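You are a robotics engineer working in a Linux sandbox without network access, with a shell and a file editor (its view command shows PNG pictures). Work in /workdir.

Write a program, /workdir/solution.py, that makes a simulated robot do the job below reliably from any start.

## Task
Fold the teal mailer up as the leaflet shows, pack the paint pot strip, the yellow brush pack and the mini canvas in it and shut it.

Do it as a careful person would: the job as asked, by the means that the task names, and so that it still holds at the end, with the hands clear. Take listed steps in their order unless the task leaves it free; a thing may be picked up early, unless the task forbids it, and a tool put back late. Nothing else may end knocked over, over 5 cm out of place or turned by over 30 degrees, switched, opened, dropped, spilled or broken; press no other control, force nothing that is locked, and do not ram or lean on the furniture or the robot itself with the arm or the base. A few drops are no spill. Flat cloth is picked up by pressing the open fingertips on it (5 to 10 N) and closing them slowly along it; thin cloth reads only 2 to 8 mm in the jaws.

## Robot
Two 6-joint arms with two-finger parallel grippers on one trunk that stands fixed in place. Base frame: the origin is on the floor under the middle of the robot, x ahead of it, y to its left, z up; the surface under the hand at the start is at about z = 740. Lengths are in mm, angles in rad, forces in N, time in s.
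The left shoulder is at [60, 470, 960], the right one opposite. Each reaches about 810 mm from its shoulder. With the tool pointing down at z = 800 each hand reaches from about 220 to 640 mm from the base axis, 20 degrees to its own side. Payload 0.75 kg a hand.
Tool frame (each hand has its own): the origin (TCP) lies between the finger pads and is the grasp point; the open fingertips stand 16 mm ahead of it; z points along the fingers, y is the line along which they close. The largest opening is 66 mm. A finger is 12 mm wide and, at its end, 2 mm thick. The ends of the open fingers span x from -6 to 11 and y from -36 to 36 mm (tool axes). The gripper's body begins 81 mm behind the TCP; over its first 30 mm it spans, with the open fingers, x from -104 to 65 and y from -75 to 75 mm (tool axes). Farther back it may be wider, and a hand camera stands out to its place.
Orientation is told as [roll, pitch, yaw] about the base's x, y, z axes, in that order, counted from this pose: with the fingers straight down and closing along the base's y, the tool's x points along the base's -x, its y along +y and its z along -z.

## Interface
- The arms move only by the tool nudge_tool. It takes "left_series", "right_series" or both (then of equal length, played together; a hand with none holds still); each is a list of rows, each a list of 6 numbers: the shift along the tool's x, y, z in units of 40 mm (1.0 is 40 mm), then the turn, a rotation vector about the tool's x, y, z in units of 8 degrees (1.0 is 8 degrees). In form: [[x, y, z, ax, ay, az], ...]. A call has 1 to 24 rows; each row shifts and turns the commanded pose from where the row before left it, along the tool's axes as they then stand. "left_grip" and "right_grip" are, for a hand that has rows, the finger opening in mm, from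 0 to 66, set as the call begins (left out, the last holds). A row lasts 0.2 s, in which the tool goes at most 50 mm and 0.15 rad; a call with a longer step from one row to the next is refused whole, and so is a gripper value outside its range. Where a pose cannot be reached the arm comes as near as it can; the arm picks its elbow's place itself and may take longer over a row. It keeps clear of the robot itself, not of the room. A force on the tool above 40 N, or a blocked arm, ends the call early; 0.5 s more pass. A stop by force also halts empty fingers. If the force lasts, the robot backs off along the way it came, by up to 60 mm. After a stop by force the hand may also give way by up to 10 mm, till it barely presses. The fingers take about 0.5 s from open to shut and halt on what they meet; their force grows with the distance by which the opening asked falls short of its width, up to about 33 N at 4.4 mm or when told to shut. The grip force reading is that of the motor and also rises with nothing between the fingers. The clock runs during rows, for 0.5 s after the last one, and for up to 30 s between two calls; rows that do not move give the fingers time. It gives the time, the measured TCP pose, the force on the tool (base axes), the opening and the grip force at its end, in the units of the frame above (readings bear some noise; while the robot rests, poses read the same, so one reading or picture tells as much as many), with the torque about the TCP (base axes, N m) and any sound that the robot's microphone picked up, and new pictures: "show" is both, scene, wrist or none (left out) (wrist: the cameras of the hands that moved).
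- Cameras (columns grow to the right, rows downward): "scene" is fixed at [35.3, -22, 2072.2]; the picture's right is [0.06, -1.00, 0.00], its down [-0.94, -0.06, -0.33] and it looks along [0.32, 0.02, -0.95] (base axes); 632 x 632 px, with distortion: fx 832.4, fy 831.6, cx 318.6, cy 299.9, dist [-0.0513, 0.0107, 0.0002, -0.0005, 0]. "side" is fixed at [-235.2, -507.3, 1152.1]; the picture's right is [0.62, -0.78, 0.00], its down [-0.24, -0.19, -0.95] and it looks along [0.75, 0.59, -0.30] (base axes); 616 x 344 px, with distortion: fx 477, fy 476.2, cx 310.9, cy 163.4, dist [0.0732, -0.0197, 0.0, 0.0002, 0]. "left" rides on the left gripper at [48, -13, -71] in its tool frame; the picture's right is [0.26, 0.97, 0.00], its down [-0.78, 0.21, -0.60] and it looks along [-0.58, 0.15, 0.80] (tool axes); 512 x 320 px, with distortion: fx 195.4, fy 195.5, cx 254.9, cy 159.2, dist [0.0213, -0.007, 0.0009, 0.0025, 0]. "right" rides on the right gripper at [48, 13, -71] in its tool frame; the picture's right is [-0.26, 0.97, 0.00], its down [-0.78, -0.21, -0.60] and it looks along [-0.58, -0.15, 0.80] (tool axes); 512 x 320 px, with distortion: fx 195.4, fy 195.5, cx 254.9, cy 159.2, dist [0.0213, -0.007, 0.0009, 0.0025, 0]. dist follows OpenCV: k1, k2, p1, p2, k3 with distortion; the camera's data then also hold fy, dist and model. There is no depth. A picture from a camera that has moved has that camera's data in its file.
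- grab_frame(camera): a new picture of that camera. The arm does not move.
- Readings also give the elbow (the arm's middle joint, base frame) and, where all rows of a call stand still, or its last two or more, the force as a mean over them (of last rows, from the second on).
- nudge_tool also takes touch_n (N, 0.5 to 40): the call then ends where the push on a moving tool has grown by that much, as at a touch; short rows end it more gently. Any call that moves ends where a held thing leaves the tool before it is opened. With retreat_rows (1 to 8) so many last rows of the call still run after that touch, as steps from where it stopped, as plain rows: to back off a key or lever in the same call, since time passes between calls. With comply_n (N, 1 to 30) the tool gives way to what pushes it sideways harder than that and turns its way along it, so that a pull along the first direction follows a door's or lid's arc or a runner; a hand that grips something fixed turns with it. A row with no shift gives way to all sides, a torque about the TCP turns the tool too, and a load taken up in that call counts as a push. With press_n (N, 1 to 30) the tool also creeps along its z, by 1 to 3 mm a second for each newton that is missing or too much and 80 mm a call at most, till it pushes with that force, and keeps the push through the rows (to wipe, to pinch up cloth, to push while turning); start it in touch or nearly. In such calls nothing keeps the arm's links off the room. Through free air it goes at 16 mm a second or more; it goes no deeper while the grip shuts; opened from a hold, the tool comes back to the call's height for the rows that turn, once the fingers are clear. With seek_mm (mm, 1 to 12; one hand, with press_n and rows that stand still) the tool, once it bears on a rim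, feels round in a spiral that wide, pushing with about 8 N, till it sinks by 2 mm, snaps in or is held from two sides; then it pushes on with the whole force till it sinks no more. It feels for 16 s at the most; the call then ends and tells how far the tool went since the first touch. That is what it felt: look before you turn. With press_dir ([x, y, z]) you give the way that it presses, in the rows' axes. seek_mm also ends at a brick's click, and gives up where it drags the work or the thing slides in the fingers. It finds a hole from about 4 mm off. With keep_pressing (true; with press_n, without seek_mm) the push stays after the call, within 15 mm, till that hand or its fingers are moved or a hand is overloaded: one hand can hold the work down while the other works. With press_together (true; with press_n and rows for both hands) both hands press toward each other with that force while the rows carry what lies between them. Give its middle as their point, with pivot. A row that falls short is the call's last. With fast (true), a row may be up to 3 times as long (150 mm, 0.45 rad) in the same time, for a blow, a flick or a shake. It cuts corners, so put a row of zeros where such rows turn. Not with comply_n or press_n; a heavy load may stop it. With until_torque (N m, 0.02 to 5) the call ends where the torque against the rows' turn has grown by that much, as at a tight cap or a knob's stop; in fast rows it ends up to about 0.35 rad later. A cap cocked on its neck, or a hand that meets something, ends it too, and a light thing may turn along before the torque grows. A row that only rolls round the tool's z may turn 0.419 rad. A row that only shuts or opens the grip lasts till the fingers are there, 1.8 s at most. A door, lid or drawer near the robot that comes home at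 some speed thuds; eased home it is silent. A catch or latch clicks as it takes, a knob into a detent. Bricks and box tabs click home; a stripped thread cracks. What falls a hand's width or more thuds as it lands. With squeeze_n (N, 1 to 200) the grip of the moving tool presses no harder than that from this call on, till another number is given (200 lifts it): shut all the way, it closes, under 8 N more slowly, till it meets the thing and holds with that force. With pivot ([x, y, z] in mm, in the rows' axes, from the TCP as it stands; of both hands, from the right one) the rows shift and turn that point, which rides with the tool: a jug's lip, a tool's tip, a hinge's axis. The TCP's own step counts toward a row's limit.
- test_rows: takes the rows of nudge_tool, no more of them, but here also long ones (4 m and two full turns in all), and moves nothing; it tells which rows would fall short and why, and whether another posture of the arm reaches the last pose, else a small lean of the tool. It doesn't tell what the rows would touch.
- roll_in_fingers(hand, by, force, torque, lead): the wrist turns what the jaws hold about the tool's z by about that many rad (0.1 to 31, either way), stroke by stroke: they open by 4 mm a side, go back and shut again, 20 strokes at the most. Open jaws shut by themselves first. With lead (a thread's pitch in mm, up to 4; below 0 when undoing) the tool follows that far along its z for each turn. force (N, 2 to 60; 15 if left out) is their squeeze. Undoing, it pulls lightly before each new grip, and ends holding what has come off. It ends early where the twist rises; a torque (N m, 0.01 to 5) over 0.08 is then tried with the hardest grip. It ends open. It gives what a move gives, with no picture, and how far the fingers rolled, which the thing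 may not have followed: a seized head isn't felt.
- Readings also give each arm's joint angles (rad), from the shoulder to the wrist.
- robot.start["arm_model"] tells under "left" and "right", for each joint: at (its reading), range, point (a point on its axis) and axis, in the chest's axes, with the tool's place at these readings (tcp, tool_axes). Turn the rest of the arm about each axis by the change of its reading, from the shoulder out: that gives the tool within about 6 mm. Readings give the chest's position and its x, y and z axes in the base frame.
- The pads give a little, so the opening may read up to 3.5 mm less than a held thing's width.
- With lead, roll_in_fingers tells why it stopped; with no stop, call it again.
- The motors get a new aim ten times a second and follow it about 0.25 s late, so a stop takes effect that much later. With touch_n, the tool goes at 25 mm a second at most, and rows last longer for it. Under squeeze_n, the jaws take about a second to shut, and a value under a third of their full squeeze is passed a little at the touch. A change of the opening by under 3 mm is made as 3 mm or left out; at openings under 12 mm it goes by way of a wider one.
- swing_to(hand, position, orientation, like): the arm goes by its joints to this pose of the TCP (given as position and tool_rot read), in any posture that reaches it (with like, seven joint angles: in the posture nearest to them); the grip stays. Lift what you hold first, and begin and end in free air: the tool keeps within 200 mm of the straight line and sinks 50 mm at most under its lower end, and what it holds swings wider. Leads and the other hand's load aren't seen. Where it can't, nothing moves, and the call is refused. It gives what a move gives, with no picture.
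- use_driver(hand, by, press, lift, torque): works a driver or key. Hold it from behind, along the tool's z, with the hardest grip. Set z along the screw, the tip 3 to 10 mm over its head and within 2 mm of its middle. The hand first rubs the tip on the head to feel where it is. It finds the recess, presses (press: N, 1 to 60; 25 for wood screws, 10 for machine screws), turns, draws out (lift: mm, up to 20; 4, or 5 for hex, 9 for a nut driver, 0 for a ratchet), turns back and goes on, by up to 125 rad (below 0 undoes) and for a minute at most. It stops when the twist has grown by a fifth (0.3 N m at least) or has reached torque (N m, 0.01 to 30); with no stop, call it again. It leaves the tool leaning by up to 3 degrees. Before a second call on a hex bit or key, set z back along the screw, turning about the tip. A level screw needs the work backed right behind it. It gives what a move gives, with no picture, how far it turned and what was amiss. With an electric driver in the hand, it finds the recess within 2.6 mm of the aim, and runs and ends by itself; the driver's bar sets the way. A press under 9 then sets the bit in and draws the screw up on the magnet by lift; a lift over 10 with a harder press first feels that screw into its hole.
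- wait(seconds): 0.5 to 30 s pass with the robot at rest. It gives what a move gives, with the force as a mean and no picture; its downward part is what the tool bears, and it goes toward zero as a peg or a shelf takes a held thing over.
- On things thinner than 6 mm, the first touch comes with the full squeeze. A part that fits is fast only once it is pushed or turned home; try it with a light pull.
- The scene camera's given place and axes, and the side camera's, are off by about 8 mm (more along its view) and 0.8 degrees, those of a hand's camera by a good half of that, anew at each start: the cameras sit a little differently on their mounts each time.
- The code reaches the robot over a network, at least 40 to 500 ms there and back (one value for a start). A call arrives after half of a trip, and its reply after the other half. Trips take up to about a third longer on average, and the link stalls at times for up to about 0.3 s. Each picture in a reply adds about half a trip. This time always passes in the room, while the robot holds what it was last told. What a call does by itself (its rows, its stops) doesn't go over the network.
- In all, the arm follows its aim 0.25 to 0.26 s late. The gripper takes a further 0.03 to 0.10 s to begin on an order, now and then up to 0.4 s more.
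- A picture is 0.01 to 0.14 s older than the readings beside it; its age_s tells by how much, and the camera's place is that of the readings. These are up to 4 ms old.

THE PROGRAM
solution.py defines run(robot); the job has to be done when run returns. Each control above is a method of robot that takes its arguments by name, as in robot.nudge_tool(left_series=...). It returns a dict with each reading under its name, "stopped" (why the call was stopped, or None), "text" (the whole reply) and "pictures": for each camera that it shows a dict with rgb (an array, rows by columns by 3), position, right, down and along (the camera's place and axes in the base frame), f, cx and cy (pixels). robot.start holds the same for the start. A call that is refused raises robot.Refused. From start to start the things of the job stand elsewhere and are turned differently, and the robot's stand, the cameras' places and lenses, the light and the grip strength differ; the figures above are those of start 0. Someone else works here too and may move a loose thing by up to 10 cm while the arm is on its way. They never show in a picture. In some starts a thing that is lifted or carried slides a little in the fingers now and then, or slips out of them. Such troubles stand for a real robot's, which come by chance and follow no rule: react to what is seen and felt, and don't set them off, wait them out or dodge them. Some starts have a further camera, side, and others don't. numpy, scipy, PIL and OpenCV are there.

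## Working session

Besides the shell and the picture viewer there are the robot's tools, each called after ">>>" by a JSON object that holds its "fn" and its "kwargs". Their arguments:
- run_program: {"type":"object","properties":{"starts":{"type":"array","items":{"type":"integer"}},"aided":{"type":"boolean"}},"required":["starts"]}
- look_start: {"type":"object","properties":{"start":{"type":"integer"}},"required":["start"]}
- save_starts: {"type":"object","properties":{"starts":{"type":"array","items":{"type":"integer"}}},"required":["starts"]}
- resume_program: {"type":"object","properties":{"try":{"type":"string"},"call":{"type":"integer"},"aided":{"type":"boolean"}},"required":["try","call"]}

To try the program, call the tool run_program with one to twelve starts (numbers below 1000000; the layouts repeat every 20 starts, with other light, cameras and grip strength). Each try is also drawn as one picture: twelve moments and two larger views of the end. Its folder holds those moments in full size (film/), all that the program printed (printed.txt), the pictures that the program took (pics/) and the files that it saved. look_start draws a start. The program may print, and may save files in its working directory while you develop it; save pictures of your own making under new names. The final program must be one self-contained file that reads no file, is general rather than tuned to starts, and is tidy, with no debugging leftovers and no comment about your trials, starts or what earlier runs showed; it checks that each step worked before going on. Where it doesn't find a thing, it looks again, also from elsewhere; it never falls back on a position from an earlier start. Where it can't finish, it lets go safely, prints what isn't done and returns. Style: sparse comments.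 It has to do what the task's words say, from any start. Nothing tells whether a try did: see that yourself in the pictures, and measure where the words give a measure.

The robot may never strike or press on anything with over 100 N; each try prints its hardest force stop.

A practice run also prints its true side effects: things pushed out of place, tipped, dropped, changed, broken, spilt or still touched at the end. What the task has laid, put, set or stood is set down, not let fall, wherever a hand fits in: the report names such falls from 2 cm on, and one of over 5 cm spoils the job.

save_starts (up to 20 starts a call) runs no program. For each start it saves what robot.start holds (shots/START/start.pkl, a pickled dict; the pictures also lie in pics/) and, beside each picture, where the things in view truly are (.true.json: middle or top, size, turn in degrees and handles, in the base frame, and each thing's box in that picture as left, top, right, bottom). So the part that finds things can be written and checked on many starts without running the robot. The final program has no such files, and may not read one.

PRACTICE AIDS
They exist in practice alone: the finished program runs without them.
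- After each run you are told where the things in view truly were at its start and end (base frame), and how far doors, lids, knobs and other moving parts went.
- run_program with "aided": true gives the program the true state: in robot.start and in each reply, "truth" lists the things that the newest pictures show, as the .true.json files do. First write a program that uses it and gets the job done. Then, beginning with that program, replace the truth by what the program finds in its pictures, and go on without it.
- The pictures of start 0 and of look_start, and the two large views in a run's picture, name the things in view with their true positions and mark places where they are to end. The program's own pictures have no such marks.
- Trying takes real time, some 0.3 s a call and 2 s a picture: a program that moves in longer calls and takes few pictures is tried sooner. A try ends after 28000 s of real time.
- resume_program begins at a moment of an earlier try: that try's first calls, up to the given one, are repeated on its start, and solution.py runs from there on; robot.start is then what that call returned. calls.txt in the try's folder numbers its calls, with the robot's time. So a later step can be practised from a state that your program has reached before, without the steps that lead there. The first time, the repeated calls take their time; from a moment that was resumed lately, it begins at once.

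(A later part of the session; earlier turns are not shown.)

>>> {"fn": "run_program", "kwargs": {"starts": [48,49,50,51,52,53,54,55], "aided": true}}

```text
start 48: the program ran to its end; ended at 1498 s after 825 calls; force stops 0; side effects: kit paints was dropped, not set down; kit canvas was dropped, not set down; paint pot strip was let fall 9 cm into its place; yellow brush pack was let fall 4 cm into its place; mini canvas was let fall 9 cm into its place; picture: runs/090_start48/film.png
truly, at the start (base frame, mm): teal mailer middle [281.0, 109.0, 741.0], turned -75.0 degrees; paint pot strip middle [534.0, 475.0, 749.0], turned 169.0 degrees; teal mailer inside top [284.0, 110.0, 743.0], turned -75.0 degrees; yellow brush pack middle [481.0, -166.0, 748.0], turned -77.0 degrees; mini canvas middle [264.0, -251.0, 748.0], turned 25.0 degrees; teal mailer left lid wing middle [427.0, 265.0, 741.0], turned to 0.0 degrees (shut 90.0, open 0.0); teal mailer right inner wall middle [331.0, -83.0, 741.0], turned to 0.0 degrees (shut 90.0, open 0.0); teal mailer right wall top middle [323.0, -52.0, 741.0], turned to 0.0 degrees (shut 90.0, open 0.0); teal mailer tuck flap middle [538.0, 176.0, 741.0], turned to -0.0 degrees (shut 90.0, open 0.0); teal mailer left back ear middle [335.0, 254.0, 741.0], turned to 0.0 degrees (shut 90.0, open 0.0); teal mailer right outer wall middle [314.0, -20.0, 741.0], turned to 0.0 degrees (shut 90.0, open 0.0); teal mailer lid middle [455.0, 154.0, 741.0], turned to -0.0 degrees (shut 90.0, open 0.0); teal mailer right back ear middle [400.0, 8.0, 741.0], turned to 0.0 degrees (shut 90.0, open 0.0); teal mailer right front ear middle [226.0, -37.0, 741.0], turned to -0.0 degrees (shut 90.0, open 0.0); teal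 mailer back wall middle [369.0, 132.0, 741.0], turned to -0.0 degrees (shut 90.0, open 0.0); teal mailer right lid wing middle [485.0, 45.0, 741.0], turned to 0.0 degrees (shut 90.0, open 0.0)
truly, at the end (base frame, mm): teal mailer middle [425.0, 15.0, 741.0], turned -95.0 degrees; paint pot strip middle [454.0, 15.0, 755.0], turned 84.0 degrees; teal mailer inside top [429.0, 14.0, 743.0], turned -95.0 degrees; yellow brush pack middle [411.0, 12.0, 751.0], turned -96.0 degrees; mini canvas middle [429.0, 14.0, 772.0], turned 84.0 degrees; teal mailer right wall top middle [417.0, -85.0, 801.0], turned to 80.7 degrees (shut 90.0, open 0.0); teal mailer left wall top middle [433.0, 114.0, 801.0], turned to 80.4 degrees (shut 90.0, open 0.0); teal mailer right outer wall middle [417.0, -89.0, 771.0], turned to 89.6 degrees (shut 90.0, open 0.0); teal mailer right front ear middle [383.0, -82.0, 770.0], turned to 89.5 degrees (shut 90.0, open 0.0); teal mailer left outer wall middle [433.0, 118.0, 771.0], turned to 89.6 degrees (shut 90.0, open 0.0); teal mailer right inner wall middle [417.0, -81.0, 773.0], turned to 98.5 degrees (shut 90.0, open 0.0); teal mailer left inner wall middle [433.0, 111.0, 773.0], turned to 98.8 degrees (shut 90.0, open 0.0); teal mailer right lid wing middle [418.0, -76.0, 776.0], turned to 91.9 degrees (shut 90.0, open 0.0); teal mailer left lid wing middle [432.0, 105.0, 776.0], turned to 93.2 degrees (shut 90.0, open 0.0); teal mailer right back ear middle [450.0, -88.0, 769.0], turned to 89.6 degrees (shut 90.0, open 0.0); teal mailer left back ear middle [467.0, 112.0, 769.0], turned to 89.6 degrees (shut 90.0, open 0.0)
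truly, parts that move: teal mailer left lid wing turns from 90 (shut) to 0 (open) degrees: 0 at the start, -28.6 to 161 on the way, 93.2 at the end; teal mailer right inner wall turns from 90 (shut) to 0 (open) degrees: 0 at the start, 0 to 111.2 on the way, 98.5 at the end; teal mailer right wall top turns from 90 (shut) to 0 (open) degrees: 0 at the start, -0.2 to 99.6 on the way, 80.7 at the end; teal mailer tuck flap turns from 90 (shut) to 0 (open) degrees: -0 at the start, -5.8 to 126.4 on the way, 88.6 at the end; teal mailer left back ear turns from 90 (shut) to 0 (open) degrees: 0 at the start, -75.8 to 151.5 on the way, 89.6 at the end; teal mailer right outer wall turns from 90 (shut) to 0 (open) degrees: 0 at the start, 0 to 90.4 on the way, 89.6 at the end; teal mailer lid turns from 90 (shut) to 0 (open) degrees: -0 at the start, -4.7 to 91 on the way, 91 at the end; teal mailer right back ear turns from 90 (shut) to 0 (open) degrees: 0 at the start, -75.8 to 152.4 on the way, 89.6 at the end
825 FINISHED

start 49: the program ran to its end; ended at 1645 s after 829 calls; force stops 0; side effects: kit canvas was dropped, not set down; mini canvas was let fall 10 cm into its place; picture: runs/090_start49/film.png
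truly, at the start (base frame, mm): teal mailer middle [301.0, -62.0, 741.0], turned -56.0 degrees; paint pot strip middle [527.0, 270.0, 749.0], turned -125.0 degrees; teal mailer inside top [304.0, -60.0, 743.0], turned -56.0 degrees; yellow brush pack middle [523.0, -328.0, 748.0], turned -6.0 degrees; mini canvas middle [279.0, -337.0, 748.0], turned -174.0 degrees; teal mailer back wall middle [376.0, -11.0, 741.0], turned to -0.0 degrees (shut 90.0, open 0.0); teal mailer left back ear middle [304.0, 94.0, 741.0], turned to 0.0 degrees (shut 90.0, open 0.0); teal mailer left lid wing middle [388.0, 134.0, 741.0], turned to 0.0 degrees (shut 90.0, open 0.0); teal mailer lid middle [451.0, 38.0, 741.0], turned to -0.0 degrees (shut 90.0, open 0.0); teal mailer right inner wall middle [411.0, -227.0, 741.0], turned to 0.0 degrees (shut 90.0, open 0.0); teal mailer left outer wall middle [227.0, 48.0, 741.0], turned to 0.0 degrees (shut 90.0, open 0.0); teal mailer right wall top middle [393.0, -200.0, 741.0], turned to 0.0 degrees (shut 90.0, open 0.0); teal mailer left wall top middle [208.0, 76.0, 741.0], turned to 0.0 degrees (shut 90.0, open 0.0); teal mailer left inner wall middle [190.0, 103.0, 741.0], turned to 0.0 degrees (shut 90.0, open 0.0); teal mailer tuck flap middle [522.0, 86.0, 741.0], turned to -0.0 degrees (shut 90.0, open 0.0); teal mailer right outer wall middle [375.0, -173.0, 741.0], turned to 0.0 degrees (shut 90.0, open 0.0)
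truly, at the end (base frame, mm): teal mailer middle [419.0, 10.0, 741.0], turned -96.0 degrees; paint pot strip middle [447.0, 9.0, 752.0], turned -96.0 degrees; teal mailer inside top [423.0, 10.0, 743.0], turned -96.0 degrees; yellow brush pack middle [407.0, 13.0, 751.0], turned -96.0 degrees; mini canvas middle [400.0, -185.0, 748.0], turned 91.0 degrees; teal mailer right wall top middle [410.0, -90.0, 801.0], turned to 81.1 degrees (shut 90.0, open 0.0); teal mailer left wall top middle [429.0, 110.0, 801.0], turned to 80.2 degrees (shut 90.0, open 0.0); teal mailer left front ear middle [395.0, 113.0, 770.0], turned to 89.5 degrees (shut 90.0, open 0.0); teal mailer right front ear middle [375.0, -86.0, 770.0], turned to 89.5 degrees (shut 90.0, open 0.0); teal mailer right outer wall middle [409.0, -93.0, 771.0], turned to 89.6 degrees (shut 90.0, open 0.0); teal mailer left outer wall middle [430.0, 113.0, 771.0], turned to 89.6 degrees (shut 90.0, open 0.0); teal mailer right inner wall middle [410.0, -86.0, 773.0], turned to 98.1 degrees (shut 90.0, open 0.0); teal mailer left inner wall middle [429.0, 106.0, 773.0], turned to 99.0 degrees (shut 90.0, open 0.0); teal mailer right lid wing middle [411.0, -80.0, 776.0], turned to 94.2 degrees (shut 90.0, open 0.0); teal mailer left lid wing middle [428.0, 101.0, 776.0], turned to 92.3 degrees (shut 90.0, open 0.0); teal mailer right back ear middle [443.0, -93.0, 769.0], turned to 89.6 degrees (shut 90.0, open 0.0)
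truly, parts that move: teal mailer back wall turns from 90 (shut) to 0 (open) degrees: -0 at the start, -0.2 to 162.3 on the way, 91.2 at the end; teal mailer left back ear turns from 90 (shut) to 0 (open) degrees: 0 at the start, -78.8 to 149.6 on the way, 89.6 at the end; teal mailer left lid wing turns from 90 (shut) to 0 (open) degrees: 0 at the start, -27.7 to 159.2 on the way, 92.3 at the end; teal mailer lid turns from 90 (shut) to 0 (open) degrees: -0 at the start, -4.2 to 91 on the way, 91 at the end; teal mailer right inner wall turns from 90 (shut) to 0 (open) degrees: 0 at the start, 0 to 107.6 on the way, 98.1 at the end; teal mailer left outer wall turns from 90 (shut) to 0 (open) degrees: 0 at the start, -0.1 to 90.4 on the way, 89.6 at the end; teal mailer right wall top turns from 90 (shut) to 0 (open) degrees: 0 at the start, -0.2 to 99.7 on the way, 81.1 at the end; teal mailer left wall top turns from 90 (shut) to 0 (open) degrees: 0 at the start, -0.1 to 99.6 on the way, 80.2 at the end
829 FINISHED

start 50: the program ran to its end; ended at 1584 s after 826 calls; force stops 0; side effects: kit canvas was dropped, not set down; mini canvas was let fall 8 cm into its place; picture: runs/090_start50/film.png
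truly, at the start (base frame, mm): teal mailer middle [286.0, 10.0, 741.0], turned -92.0 degrees; paint pot strip middle [467.0, 305.0, 749.0], turned 61.0 degrees; teal mailer inside top [290.0, 10.0, 743.0], turned -92.0 degrees; yellow brush pack middle [518.0, -186.0, 748.0], turned -9.0 degrees; mini canvas middle [357.0, -305.0, 748.0], turned -34.0 degrees; teal mailer right outer wall middle [281.0, -123.0, 741.0], turned to 0.0 degrees (shut 90.0, open 0.0); teal mailer right wall top middle [280.0, -156.0, 741.0], turned to 0.0 degrees (shut 90.0, open 0.0); teal mailer right back ear middle [371.0, -120.0, 741.0], turned to 0.0 degrees (shut 90.0, open 0.0); teal mailer right inner wall middle [279.0, -188.0, 741.0], turned to 0.0 degrees (shut 90.0, open 0.0); teal mailer right front ear middle [192.0, -114.0, 741.0], turned to -0.0 degrees (shut 90.0, open 0.0); teal mailer left outer wall middle [291.0, 143.0, 741.0], turned to 0.0 degrees (shut 90.0, open 0.0); teal mailer right lid wing middle [464.0, -110.0, 741.0], turned to 0.0 degrees (shut 90.0, open 0.0); teal mailer left back ear middle [380.0, 134.0, 741.0], turned to 0.0 degrees (shut 90.0, open 0.0); teal mailer left wall top middle [292.0, 176.0, 741.0], turned to 0.0 degrees (shut 90.0, open 0.0); teal mailer back wall middle [377.0, 7.0, 741.0], turned to -0.0 degrees (shut 90.0, open 0.0); teal mailer left inner wall middle [293.0, 208.0, 741.0], turned to 0.0 degrees (shut 90.0, open 0.0)
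truly, at the end (base frame, mm): teal mailer middle [415.0, 11.0, 741.0], turned -92.0 degrees; paint pot strip middle [442.0, 14.0, 752.0], turned 87.0 degrees; teal mailer inside top [419.0, 11.0, 743.0], turned -92.0 degrees; yellow brush pack middle [406.0, 14.0, 751.0], turned -92.0 degrees; mini canvas middle [425.0, 9.0, 769.0], turned -93.0 degrees; teal mailer left wall top middle [419.0, 111.0, 801.0], turned to 80.7 degrees (shut 90.0, open 0.0); teal mailer right wall top middle [411.0, -89.0, 801.0], turned to 81.0 degrees (shut 90.0, open 0.0); teal mailer left front ear middle [384.0, 113.0, 770.0], turned to 89.5 degrees (shut 90.0, open 0.0); teal mailer right front ear middle [377.0, -87.0, 770.0], turned to 89.5 degrees (shut 90.0, open 0.0); teal mailer left outer wall middle [419.0, 115.0, 771.0], turned to 89.6 degrees (shut 90.0, open 0.0); teal mailer right outer wall middle [411.0, -92.0, 771.0], turned to 89.6 degrees (shut 90.0, open 0.0); teal mailer left inner wall middle [419.0, 108.0, 773.0], turned to 98.5 degrees (shut 90.0, open 0.0); teal mailer right inner wall middle [411.0, -85.0, 773.0], turned to 98.2 degrees (shut 90.0, open 0.0); teal mailer left lid wing middle [418.0, 102.0, 776.0], turned to 94.1 degrees (shut 90.0, open 0.0); teal mailer right lid wing middle [411.0, -80.0, 776.0], turned to 91.9 degrees (shut 90.0, open 0.0); teal mailer right back ear middle [445.0, -90.0, 769.0], turned to 89.6 degrees (shut 90.0, open 0.0)
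truly, parts that move: teal mailer right outer wall turns from 90 (shut) to 0 (open) degrees: 0 at the start, -0.5 to 90.4 on the way, 89.6 at the end; teal mailer right wall top turns from 90 (shut) to 0 (open) degrees: 0 at the start, -0.2 to 99.6 on the way, 81 at the end; teal mailer right back ear turns from 90 (shut) to 0 (open) degrees: 0 at the start, -77.7 to 150.1 on the way, 89.6 at the end; teal mailer right inner wall turns from 90 (shut) to 0 (open) degrees: 0 at the start, 0 to 111.7 on the way, 98.2 at the end; teal mailer right front ear turns from 90 (shut) to 0 (open) degrees: -0 at the start, -76.3 to 156.7 on the way, 89.5 at the end; teal mailer left outer wall turns from 90 (shut) to 0 (open) degrees: 0 at the start, 0 to 90.4 on the way, 89.6 at the end; teal mailer right lid wing turns from 90 (shut) to 0 (open) degrees: 0 at the start, 0 to 158.6 on the way, 91.9 at the end; teal mailer left back ear turns from 90 (shut) to 0 (open) degrees: 0 at the start, -77.7 to 156.6 on the way, 89.6 at the end
826 FINISHED

start 51: the program ran to its end; ended at 1698 s after 939 calls; force stops 0; side effects: none; picture: runs/090_start51/film.png
truly, at the start (base frame, mm): teal mailer middle [356.0, -95.0, 741.0], turned -117.0 degrees; paint pot strip middle [575.0, 341.0, 749.0], turned 90.0 degrees; teal mailer inside top [360.0, -97.0, 743.0], turned -117.0 degrees; yellow brush pack middle [560.0, -404.0, 748.0], turned 131.0 degrees; mini canvas middle [398.0, -308.0, 748.0], turned -141.0 degrees; teal mailer left front ear middle [334.0, 59.0, 741.0], turned to -0.0 degrees (shut 90.0, open 0.0); teal mailer front wall middle [275.0, -54.0, 741.0], turned to 0.0 degrees (shut 90.0, open 0.0); teal mailer left outer wall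 middle [416.0, 23.0, 741.0], turned to 0.0 degrees (shut 90.0, open 0.0); teal mailer left wall top middle [431.0, 53.0, 741.0], turned to 0.0 degrees (shut 90.0, open 0.0); teal mailer right back ear middle [378.0, -249.0, 741.0], turned to 0.0 degrees (shut 90.0, open 0.0); teal mailer right outer wall middle [296.0, -214.0, 741.0], turned to 0.0 degrees (shut 90.0, open 0.0); teal mailer right wall top middle [281.0, -243.0, 741.0], turned to 0.0 degrees (shut 90.0, open 0.0); teal mailer left inner wall middle [446.0, 82.0, 741.0], turned to 0.0 degrees (shut 90.0, open 0.0); teal mailer right inner wall middle [266.0, -272.0, 741.0], turned to 0.0 degrees (shut 90.0, open 0.0); teal mailer right lid wing middle [466.0, -279.0, 741.0], turned to 0.0 degrees (shut 90.0, open 0.0); teal mailer right front ear middle [218.0, -168.0, 741.0], turned to -0.0 degrees (shut 90.0, open 0.0)
truly, at the end (base frame, mm): teal mailer middle [401.0, 21.0, 741.0], turned -92.0 degrees; paint pot strip middle [431.0, 21.0, 752.0], turned 87.0 degrees; teal mailer inside top [405.0, 20.0, 743.0], turned -92.0 degrees; yellow brush pack middle [392.0, 21.0, 751.0], turned 88.0 degrees; mini canvas middle [405.0, 23.0, 769.0], turned -92.0 degrees; teal mailer left wall top middle [405.0, 121.0, 801.0], turned to 80.3 degrees (shut 90.0, open 0.0); teal mailer right wall top middle [397.0, -80.0, 801.0], turned to 80.6 degrees (shut 90.0, open 0.0); teal mailer left front ear middle [370.0, 122.0, 770.0], turned to 89.5 degrees (shut 90.0, open 0.0); teal mailer left outer wall middle [405.0, 124.0, 771.0], turned to 89.6 degrees (shut 90.0, open 0.0); teal mailer left inner wall middle [405.0, 117.0, 773.0], turned to 98.9 degrees (shut 90.0, open 0.0); teal mailer right front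 ear middle [363.0, -78.0, 770.0], turned to 89.5 degrees (shut 90.0, open 0.0); teal mailer right outer wall middle [397.0, -83.0, 771.0], turned to 89.6 degrees (shut 90.0, open 0.0); teal mailer left lid wing middle [404.0, 111.0, 776.0], turned to 94.8 degrees (shut 90.0, open 0.0); teal mailer right inner wall middle [398.0, -76.0, 773.0], turned to 98.7 degrees (shut 90.0, open 0.0); teal mailer right lid wing middle [398.0, -71.0, 776.0], turned to 91.5 degrees (shut 90.0, open 0.0); teal mailer left back ear middle [438.0, 119.0, 769.0], turned to 89.6 degrees (shut 90.0, open 0.0)
truly, parts that move: teal mailer left front ear turns from 90 (shut) to 0 (open) degrees: -0 at the start, -73.3 to 150.5 on the way, 89.5 at the end; teal mailer front wall turns from 90 (shut) to 0 (open) degrees: 0 at the start, 0 to 161.5 on the way, 89.1 at the end; teal mailer left outer wall turns from 90 (shut) to 0 (open) degrees: 0 at the start, 0 to 90.4 on the way, 89.6 at the end; teal mailer left wall top turns from 90 (shut) to 0 (open) degrees: 0 at the start, -0.2 to 99.3 on the way, 80.3 at the end; teal mailer right back ear turns from 90 (shut) to 0 (open) degrees: 0 at the start, -72.9 to 150.1 on the way, 89.6 at the end; teal mailer right outer wall turns from 90 (shut) to 0 (open) degrees: 0 at the start, 0 to 90.4 on the way, 89.6 at the end; teal mailer right wall top turns from 90 (shut) to 0 (open) degrees: 0 at the start, -0.2 to 99.6 on the way, 80.6 at the end; teal mailer left inner wall turns from 90 (shut) to 0 (open) degrees: 0 at the start, 0 to 112.6 on the way, 98.9 at the end
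939 FINISHED

start 52: the program ran to its end; ended at 1758 s after 930 calls; force stops 0; side effects: kit canvas was dropped, not set down; mini canvas was let fall 8 cm into its place; picture: runs/090_start52/film.png
truly, at the start (base frame, mm): teal mailer middle [283.0, -102.0, 741.0], turned -100.0 degrees; paint pot strip middle [393.0, 249.0, 749.0], turned 18.0 degrees; teal mailer inside top [287.0, -103.0, 743.0], turned -100.0 degrees; yellow brush pack middle [641.0, -304.0, 748.0], turned 74.0 degrees; mini canvas middle [417.0, -490.0, 748.0], turned -69.0 degrees; teal mailer left back ear middle [393.0, 8.0, 741.0], turned to 0.0 degrees (shut 90.0, open 0.0); teal mailer left outer wall middle [306.0, 29.0, 741.0], turned to 0.0 degrees (shut 90.0, open 0.0); teal mailer left wall top middle [312.0, 61.0, 741.0], turned to 0.0 degrees (shut 90.0, open 0.0); teal mailer left inner wall middle [317.0, 93.0, 741.0], turned to 0.0 degrees (shut 90.0, open 0.0); teal mailer left lid wing middle [482.0, -22.0, 741.0], turned to 0.0 degrees (shut 90.0, open 0.0); teal mailer back wall middle [373.0, -118.0, 741.0], turned to -0.0 degrees (shut 90.0, open 0.0); teal mailer left front ear middle [217.0, 39.0, 741.0], turned to -0.0 degrees (shut 90.0, open 0.0); teal mailer right inner wall middle [249.0, -298.0, 741.0], turned to 0.0 degrees (shut 90.0, open 0.0); teal mailer right back ear middle [349.0, -243.0, 741.0], turned to 0.0 degrees (shut 90.0, open 0.0); teal mailer right wall top middle [254.0, -266.0, 741.0], turned to 0.0 degrees (shut 90.0, open 0.0); teal mailer lid middle [461.0, -134.0, 741.0], turned to -0.0 degrees (shut 90.0, open 0.0)
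truly, at the end (base frame, mm): teal mailer middle [425.0, 12.0, 741.0], turned -93.0 degrees; paint pot strip middle [452.0, 16.0, 755.0], turned -90.0 degrees; teal mailer inside top [429.0, 12.0, 743.0], turned -93.0 degrees; yellow brush pack middle [412.0, 8.0, 751.0], turned 89.0 degrees; mini canvas middle [429.0, 14.0, 772.0], turned -90.0 degrees; teal mailer left wall top middle [430.0, 112.0, 801.0], turned to 80.3 degrees (shut 90.0, open 0.0); teal mailer right wall top middle [421.0, -88.0, 801.0], turned to 80.6 degrees (shut 90.0, open 0.0); teal mailer left front ear middle [395.0, 113.0, 770.0], turned to 89.5 degrees (shut 90.0, open 0.0); teal mailer right front ear middle [386.0, -87.0, 770.0], turned to 89.5 degrees (shut 90.0, open 0.0); teal mailer left outer wall middle [430.0, 115.0, 771.0], turned to 89.6 degrees (shut 90.0, open 0.0); teal mailer right outer wall middle [420.0, -92.0, 771.0], turned to 89.6 degrees (shut 90.0, open 0.0); teal mailer left inner wall middle [430.0, 108.0, 773.0], turned to 98.9 degrees (shut 90.0, open 0.0); teal mailer right inner wall middle [421.0, -85.0, 773.0], turned to 98.6 degrees (shut 90.0, open 0.0); teal mailer left lid wing middle [429.0, 102.0, 776.0], turned to 93.5 degrees (shut 90.0, open 0.0); teal mailer right lid wing middle [421.0, -80.0, 776.0], turned to 90.9 degrees (shut 90.0, open 0.0); teal mailer right back ear middle [454.0, -90.0, 769.0], turned to 89.6 degrees (shut 90.0, open 0.0)
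truly, parts that move: teal mailer left back ear turns from 90 (shut) to 0 (open) degrees: 0 at the start, -75.8 to 151.5 on the way, 89.6 at the end; teal mailer left outer wall turns from 90 (shut) to 0 (open) degrees: 0 at the start, 0 to 90.4 on the way, 89.6 at the end; teal mailer left wall top turns from 90 (shut) to 0 (open) degrees: 0 at the start, -0.2 to 98.4 on the way, 80.3 at the end; teal mailer left inner wall turns from 90 (shut) to 0 (open) degrees: 0 at the start, 0 to 113 on the way, 98.9 at the end; teal mailer left lid wing turns from 90 (shut) to 0 (open) degrees: 0 at the start, -28.6 to 161 on the way, 93.5 at the end; teal mailer back wall turns from 90 (shut) to 0 (open) degrees: -0 at the start, -0.1 to 161.7 on the way, 91.2 at the end; teal mailer left front ear turns from 90 (shut) to 0 (open) degrees: -0 at the start, -76.8 to 155.9 on the way, 89.5 at the end; teal mailer right inner wall turns from 90 (shut) to 0 (open) degrees: 0 at the start, 0 to 117 on the way, 98.6 at the end
930 FINISHED

start 53: the program ran to its end; ended at 1447 s after 883 calls; force stops 0; side effects: kit brushes was dropped, not set down; kit canvas was dropped, not set down; yellow brush pack was let fall 8 cm into its place; mini canvas was let fall 10 cm into its place; picture: runs/090_start53/film.png
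truly, at the start (base frame, mm): teal mailer middle [307.0, -22.0, 741.0], turned -82.0 degrees; paint pot strip middle [467.0, 380.0, 749.0], turned 76.0 degrees; teal mailer inside top [311.0, -22.0, 743.0], turned -82.0 degrees; yellow brush pack middle [541.0, -344.0, 748.0], turned 149.0 degrees; mini canvas middle [347.0, -329.0, 748.0], turned -162.0 degrees; teal mailer right wall top middle [330.0, -186.0, 741.0], turned to 0.0 degrees (shut 90.0, open 0.0); teal mailer right inner wall middle [335.0, -218.0, 741.0], turned to 0.0 degrees (shut 90.0, open 0.0); teal mailer right outer wall middle [326.0, -154.0, 741.0], turned to 0.0 degrees (shut 90.0, open 0.0); teal mailer right back ear middle [414.0, -135.0, 741.0], turned to 0.0 degrees (shut 90.0, open 0.0); teal mailer right front ear middle [236.0, -161.0, 741.0], turned to -0.0 degrees (shut 90.0, open 0.0); teal mailer right lid wing middle [503.0, -109.0, 741.0], turned to 0.0 degrees (shut 90.0, open 0.0); teal mailer back wall middle [397.0, -9.0, 741.0], turned to -0.0 degrees (shut 90.0, open 0.0); teal mailer front wall middle [217.0, -35.0, 741.0], turned to 0.0 degrees (shut 90.0, open 0.0); teal mailer left outer wall middle [288.0, 110.0, 741.0], turned to 0.0 degrees (shut 90.0, open 0.0); teal mailer lid middle [486.0, 3.0, 741.0], turned to -0.0 degrees (shut 90.0, open 0.0); teal mailer left front ear middle [200.0, 91.0, 741.0], turned to -0.0 degrees (shut 90.0, open 0.0)
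truly, at the end (base frame, mm): teal mailer middle [466.0, 27.0, 741.0], turned -87.0 degrees; paint pot strip middle [500.0, 33.0, 755.0], turned 92.0 degrees; teal mailer inside top [470.0, 27.0, 743.0], turned -87.0 degrees; yellow brush pack middle [448.0, 22.0, 751.0], turned 93.0 degrees; mini canvas middle [415.0, 25.0, 769.0], turned -86.0 degrees; teal mailer left lid wing middle [518.0, 144.0, 862.0], turned to 4.4 degrees (shut 90.0, open 0.0); teal mailer right lid wing middle [533.0, -83.0, 862.0], turned to 0.1 degrees (shut 90.0, open 0.0); teal mailer left wall top middle [460.0, 127.0, 801.0], turned to 80.3 degrees (shut 90.0, open 0.0); teal mailer right wall top middle [472.0, -73.0, 801.0], turned to 80.2 degrees (shut 90.0, open 0.0); teal mailer right front ear middle [438.0, -75.0, 769.0], turned to 89.6 degrees (shut 90.0, open 0.0); teal mailer left front ear middle [426.0, 125.0, 769.0], turned to 89.6 degrees (shut 90.0, open 0.0); teal mailer left outer wall middle [460.0, 130.0, 771.0], turned to 89.6 degrees (shut 90.0, open 0.0); teal mailer right outer wall middle [472.0, -76.0, 771.0], turned to 89.6 degrees (shut 90.0, open 0.0); teal mailer left inner wall middle [460.0, 123.0, 773.0], turned to 98.9 degrees (shut 90.0, open 0.0); teal mailer right inner wall middle [472.0, -69.0, 773.0], turned to 99.0 degrees (shut 90.0, open 0.0); teal mailer left back ear middle [494.0, 129.0, 770.0], turned to 89.6 degrees (shut 90.0, open 0.0)
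truly, parts that move: teal mailer right wall top turns from 90 (shut) to 0 (open) degrees: 0 at the start, -0.2 to 99.5 on the way, 80.2 at the end; teal mailer right inner wall turns from 90 (shut) to 0 (open) degrees: 0 at the start, 0 to 111.8 on the way, 99 at the end; teal mailer right outer wall turns from 90 (shut) to 0 (open) degrees: 0 at the start, -0.1 to 90.4 on the way, 89.6 at the end; teal mailer right back ear turns from 90 (shut) to 0 (open) degrees: 0 at the start, -78.8 to 152.3 on the way, 89.6 at the end; teal mailer right front ear turns from 90 (shut) to 0 (open) degrees: -0 at the start, -77 to 153.6 on the way, 89.6 at the end; teal mailer right lid wing turns from 90 (shut) to 0 (open) degrees: 0 at the start, 0 to 0.2 on the way, 0.1 at the end; teal mailer back wall turns from 90 (shut) to 0 (open) degrees: -0 at the start, -0.1 to 162.4 on the way, 90.2 at the end; teal mailer front wall turns from 90 (shut) to 0 (open) degrees: 0 at the start, 0 to 162.1 on the way, 90.5 at the end
883 HALT packing the mini canvas did not work

start 54: the program ran to its end; ended at 1374 s after 812 calls; force stops 0; side effects: kit canvas was dropped, not set down; kit brushes was dropped, not set down; yellow brush pack was let fall 8 cm into its place; picture: runs/090_start54/film.png
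truly, at the start (base frame, mm): teal mailer middle [339.0, 36.0, 741.0], turned -63.0 degrees; paint pot strip middle [659.0, 412.0, 749.0], turned -35.0 degrees; teal mailer inside top [342.0, 37.0, 743.0], turned -63.0 degrees; yellow brush pack middle [571.0, -391.0, 748.0], turned 98.0 degrees; mini canvas middle [368.0, -245.0, 748.0], turned -81.0 degrees; teal mailer right inner wall middle [429.0, -141.0, 741.0], turned to 0.0 degrees (shut 90.0, open 0.0); teal mailer right front ear middle [317.0, -118.0, 741.0], turned to -0.0 degrees (shut 90.0, open 0.0); teal mailer right wall top middle [414.0, -112.0, 741.0], turned to 0.0 degrees (shut 90.0, open 0.0); teal mailer right outer wall middle [399.0, -83.0, 741.0], turned to 0.0 degrees (shut 90.0, open 0.0); teal mailer left outer wall middle [278.0, 154.0, 741.0], turned to 0.0 degrees (shut 90.0, open 0.0); teal mailer left back ear middle [361.0, 190.0, 741.0], turned to 0.0 degrees (shut 90.0, open 0.0); teal mailer left wall top middle [264.0, 183.0, 741.0], turned to 0.0 degrees (shut 90.0, open 0.0); teal mailer back wall middle [420.0, 77.0, 741.0], turned to -0.0 degrees (shut 90.0, open 0.0); teal mailer right back ear middle [476.0, -37.0, 741.0], turned to 0.0 degrees (shut 90.0, open 0.0); teal mailer left inner wall middle [249.0, 212.0, 741.0], turned to 0.0 degrees (shut 90.0, open 0.0); teal mailer left front ear middle [201.0, 108.0, 741.0], turned to -0.0 degrees (shut 90.0, open 0.0)
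truly, at the end (base frame, mm): 
truly, parts that move: teal mailer right inner wall turns from 90 (shut) to 0 (open) degrees: 0 at the start, 0 to 117.5 on the way, 98.9 at the end; teal mailer right front ear turns from 90 (shut) to 0 (open) degrees: -0 at the start, -72.7 to 152.1 on the way, 89.6 at the end; teal mailer right wall top turns from 90 (shut) to 0 (open) degrees: 0 at the start, -0.2 to 99.6 on the way, 80.4 at the end; teal mailer right outer wall turns from 90 (shut) to 0 (open) degrees: 0 at the start, 0 to 90.4 on the way, 89.6 at the end; teal mailer left outer wall turns from 90 (shut) to 0 (open) degrees: 0 at the start, 0 to 90.4 on the way, 89.6 at the end; teal mailer left back ear turns from 90 (shut) to 0 (open) degrees: 0 at the start, -77.8 to 154.7 on the way, 89.5 at the end; teal mailer left wall top turns from 90 (shut) to 0 (open) degrees: 0 at the start, -0.2 to 99.4 on the way, 80.1 at the end; teal mailer back wall turns from 90 (shut) to 0 (open) degrees: -0 at the start, -0.1 to 162.1 on the way, 89.3 at the end
812 HALT packing the mini canvas did not work

start 55: the program ran to its end; ended at 1485 s after 789 calls; force stops 1, the hardest at 40 N; side effects: none; picture: runs/090_start55/film.png
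truly, at the start (base frame, mm): teal mailer middle [252.0, -54.0, 741.0], turned -84.0 degrees; paint pot strip middle [453.0, 234.0, 749.0], turned 29.0 degrees; teal mailer inside top [256.0, -53.0, 743.0], turned -84.0 degrees; yellow brush pack middle [379.0, -378.0, 748.0], turned 47.0 degrees; mini canvas middle [426.0, -247.0, 748.0], turned -86.0 degrees; teal mailer left back ear middle [328.0, 83.0, 741.0], turned to 0.0 degrees (shut 90.0, open 0.0); teal mailer left outer wall middle [238.0, 79.0, 741.0], turned to 0.0 degrees (shut 90.0, open 0.0); teal mailer back wall middle [343.0, -44.0, 741.0], turned to -0.0 degrees (shut 90.0, open 0.0); teal mailer left wall top middle [235.0, 111.0, 741.0], turned to 0.0 degrees (shut 90.0, open 0.0); teal mailer left inner wall middle [231.0, 144.0, 741.0], turned to 0.0 degrees (shut 90.0, open 0.0); teal mailer right inner wall middle [273.0, -251.0, 741.0], turned to 0.0 degrees (shut 90.0, open 0.0); teal mailer right wall top middle [270.0, -218.0, 741.0], turned to 0.0 degrees (shut 90.0, open 0.0); teal mailer right back ear middle [355.0, -171.0, 741.0], turned to 0.0 degrees (shut 90.0, open 0.0); teal mailer left lid wing middle [421.0, 79.0, 741.0], turned to 0.0 degrees (shut 90.0, open 0.0); teal mailer right outer wall middle [266.0, -186.0, 741.0], turned to 0.0 degrees (shut 90.0, open 0.0); teal mailer front wall middle [162.0, -63.0, 741.0], turned to 0.0 degrees (shut 90.0, open 0.0)
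truly, at the end (base frame, mm): teal mailer middle [429.0, 12.0, 741.0], turned -90.0 degrees; paint pot strip middle [452.0, 13.0, 752.0], turned 91.0 degrees; teal mailer inside top [433.0, 12.0, 743.0], turned -90.0 degrees; yellow brush pack middle [416.0, 13.0, 751.0], turned 90.0 degrees; mini canvas middle [431.0, 4.0, 769.0], turned -89.0 degrees; teal mailer left wall top middle [429.0, 112.0, 801.0], turned to 80.9 degrees (shut 90.0, open 0.0); teal mailer right wall top middle [429.0, -88.0, 801.0], turned to 80.5 degrees (shut 90.0, open 0.0); teal mailer left outer wall middle [429.0, 116.0, 771.0], turned to 89.6 degrees (shut 90.0, open 0.0); teal mailer right front ear middle [394.0, -88.0, 770.0], turned to 89.5 degrees (shut 90.0, open 0.0); teal mailer left inner wall middle [429.0, 109.0, 773.0], turned to 98.3 degrees (shut 90.0, open 0.0); teal mailer left lid wing middle [429.0, 103.0, 776.0], turned to 92.6 degrees (shut 90.0, open 0.0); teal mailer right outer wall middle [429.0, -91.0, 771.0], turned to 89.6 degrees (shut 90.0, open 0.0); teal mailer right inner wall middle [429.0, -84.0, 773.0], turned to 98.7 degrees (shut 90.0, open 0.0); teal mailer left back ear middle [462.0, 112.0, 769.0], turned to 89.6 degrees (shut 90.0, open 0.0); teal mailer right lid wing middle [429.0, -78.0, 776.0], turned to 93.9 degrees (shut 90.0, open 0.0); teal mailer right back ear middle [462.0, -88.0, 769.0], turned to 89.6 degrees (shut 90.0, open 0.0)
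truly, parts that move: teal mailer left back ear turns from 90 (shut) to 0 (open) degrees: 0 at the start, -76.4 to 147.1 on the way, 89.6 at the end; teal mailer left outer wall turns from 90 (shut) to 0 (open) degrees: 0 at the start, 0 to 90.5 on the way, 89.6 at the end; teal mailer back wall turns from 90 (shut) to 0 (open) degrees: -0 at the start, -0.1 to 161.7 on the way, 91.2 at the end; teal mailer left wall top turns from 90 (shut) to 0 (open) degrees: 0 at the start, -0.2 to 99.7 on the way, 80.9 at the end; teal mailer left inner wall turns from 90 (shut) to 0 (open) degrees: 0 at the start, 0 to 107.9 on the way, 98.3 at the end; teal mailer right inner wall turns from 90 (shut) to 0 (open) degrees: 0 at the start, 0 to 117.7 on the way, 98.7 at the end; teal mailer right wall top turns from 90 (shut) to 0 (open) degrees: 0 at the start, -0.3 to 99.6 on the way, 80.5 at the end; teal mailer right back ear turns from 90 (shut) to 0 (open) degrees: 0 at the start, -76.4 to 148.4 on the way, 89.6 at the end
789 FINISHED
```

```bash
cd /workdir && ls && ls src old && wc -l src/*.py && cat dev/mk && cat dev/sum2
```

```text
dev
old
pics
runs
shots
solution.py
src
start0
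tmp
old:
e_fold_direct.py
solution_086.py
src_070
src_077
src_086
src_ctx
src_ctx2

src:
a_core.py
b_0vision.py
b_1mailer.py
b_2items.py
b_3fallen.py
c_job.py
d_hands.py
dbg.py
e_fold.py
f_pack.py
g_lid.py
h_job.py
   357 src/a_core.py
   233 src/b_0vision.py
   109 src/b_1mailer.py
   103 src/b_2items.py
   133 src/b_3fallen.py
   152 src/c_job.py
   127 src/d_hands.py
   158 src/dbg.py
   268 src/e_fold.py
   251 src/f_pack.py
   118 src/g_lid.py
    80 src/h_job.py
  2089 total
#!/bin/bash
# dev/mk [experiment.py|-] [run:call,run:call|-] ['extra code']
cd /workdir; cat src/[a-h]_*.py src/dbg.py > solution.py
[ -n "$1" ] && [ "$1" != - ] && cat dev/$1.py >> solution.py
if [ -n "$2" ] && [ "$2" != - ]; then for s in ${2//,/ }; do cat runs/${s%:*}/state_${s#*:}.txt >> solution.py; echo "STATES.append(STATE)" >> solution.py; done; fi
[ -n "$3" ] && echo "$3" >> solution.py
python3 -c "import ast;ast.parse(open('/workdir/solution.py').read())"
#!/bin/bash
cd /workdir; for r in "$@"; do echo "== $r"; sed -n '/> packing/,$p' runs/$r/lines.txt | grep -E "DROP|[0-9] packing|[0-9] locate |[0-9] spot |TROUBLE|STOP|HALT|FINISH" | grep -v "test drop" | sed "s/  */ /g; s/\[ /[/g; s/\.\([] ]\)/\1/g; s/ \[(.*//; s/packing/pk/" | cut -c1-125; done
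```

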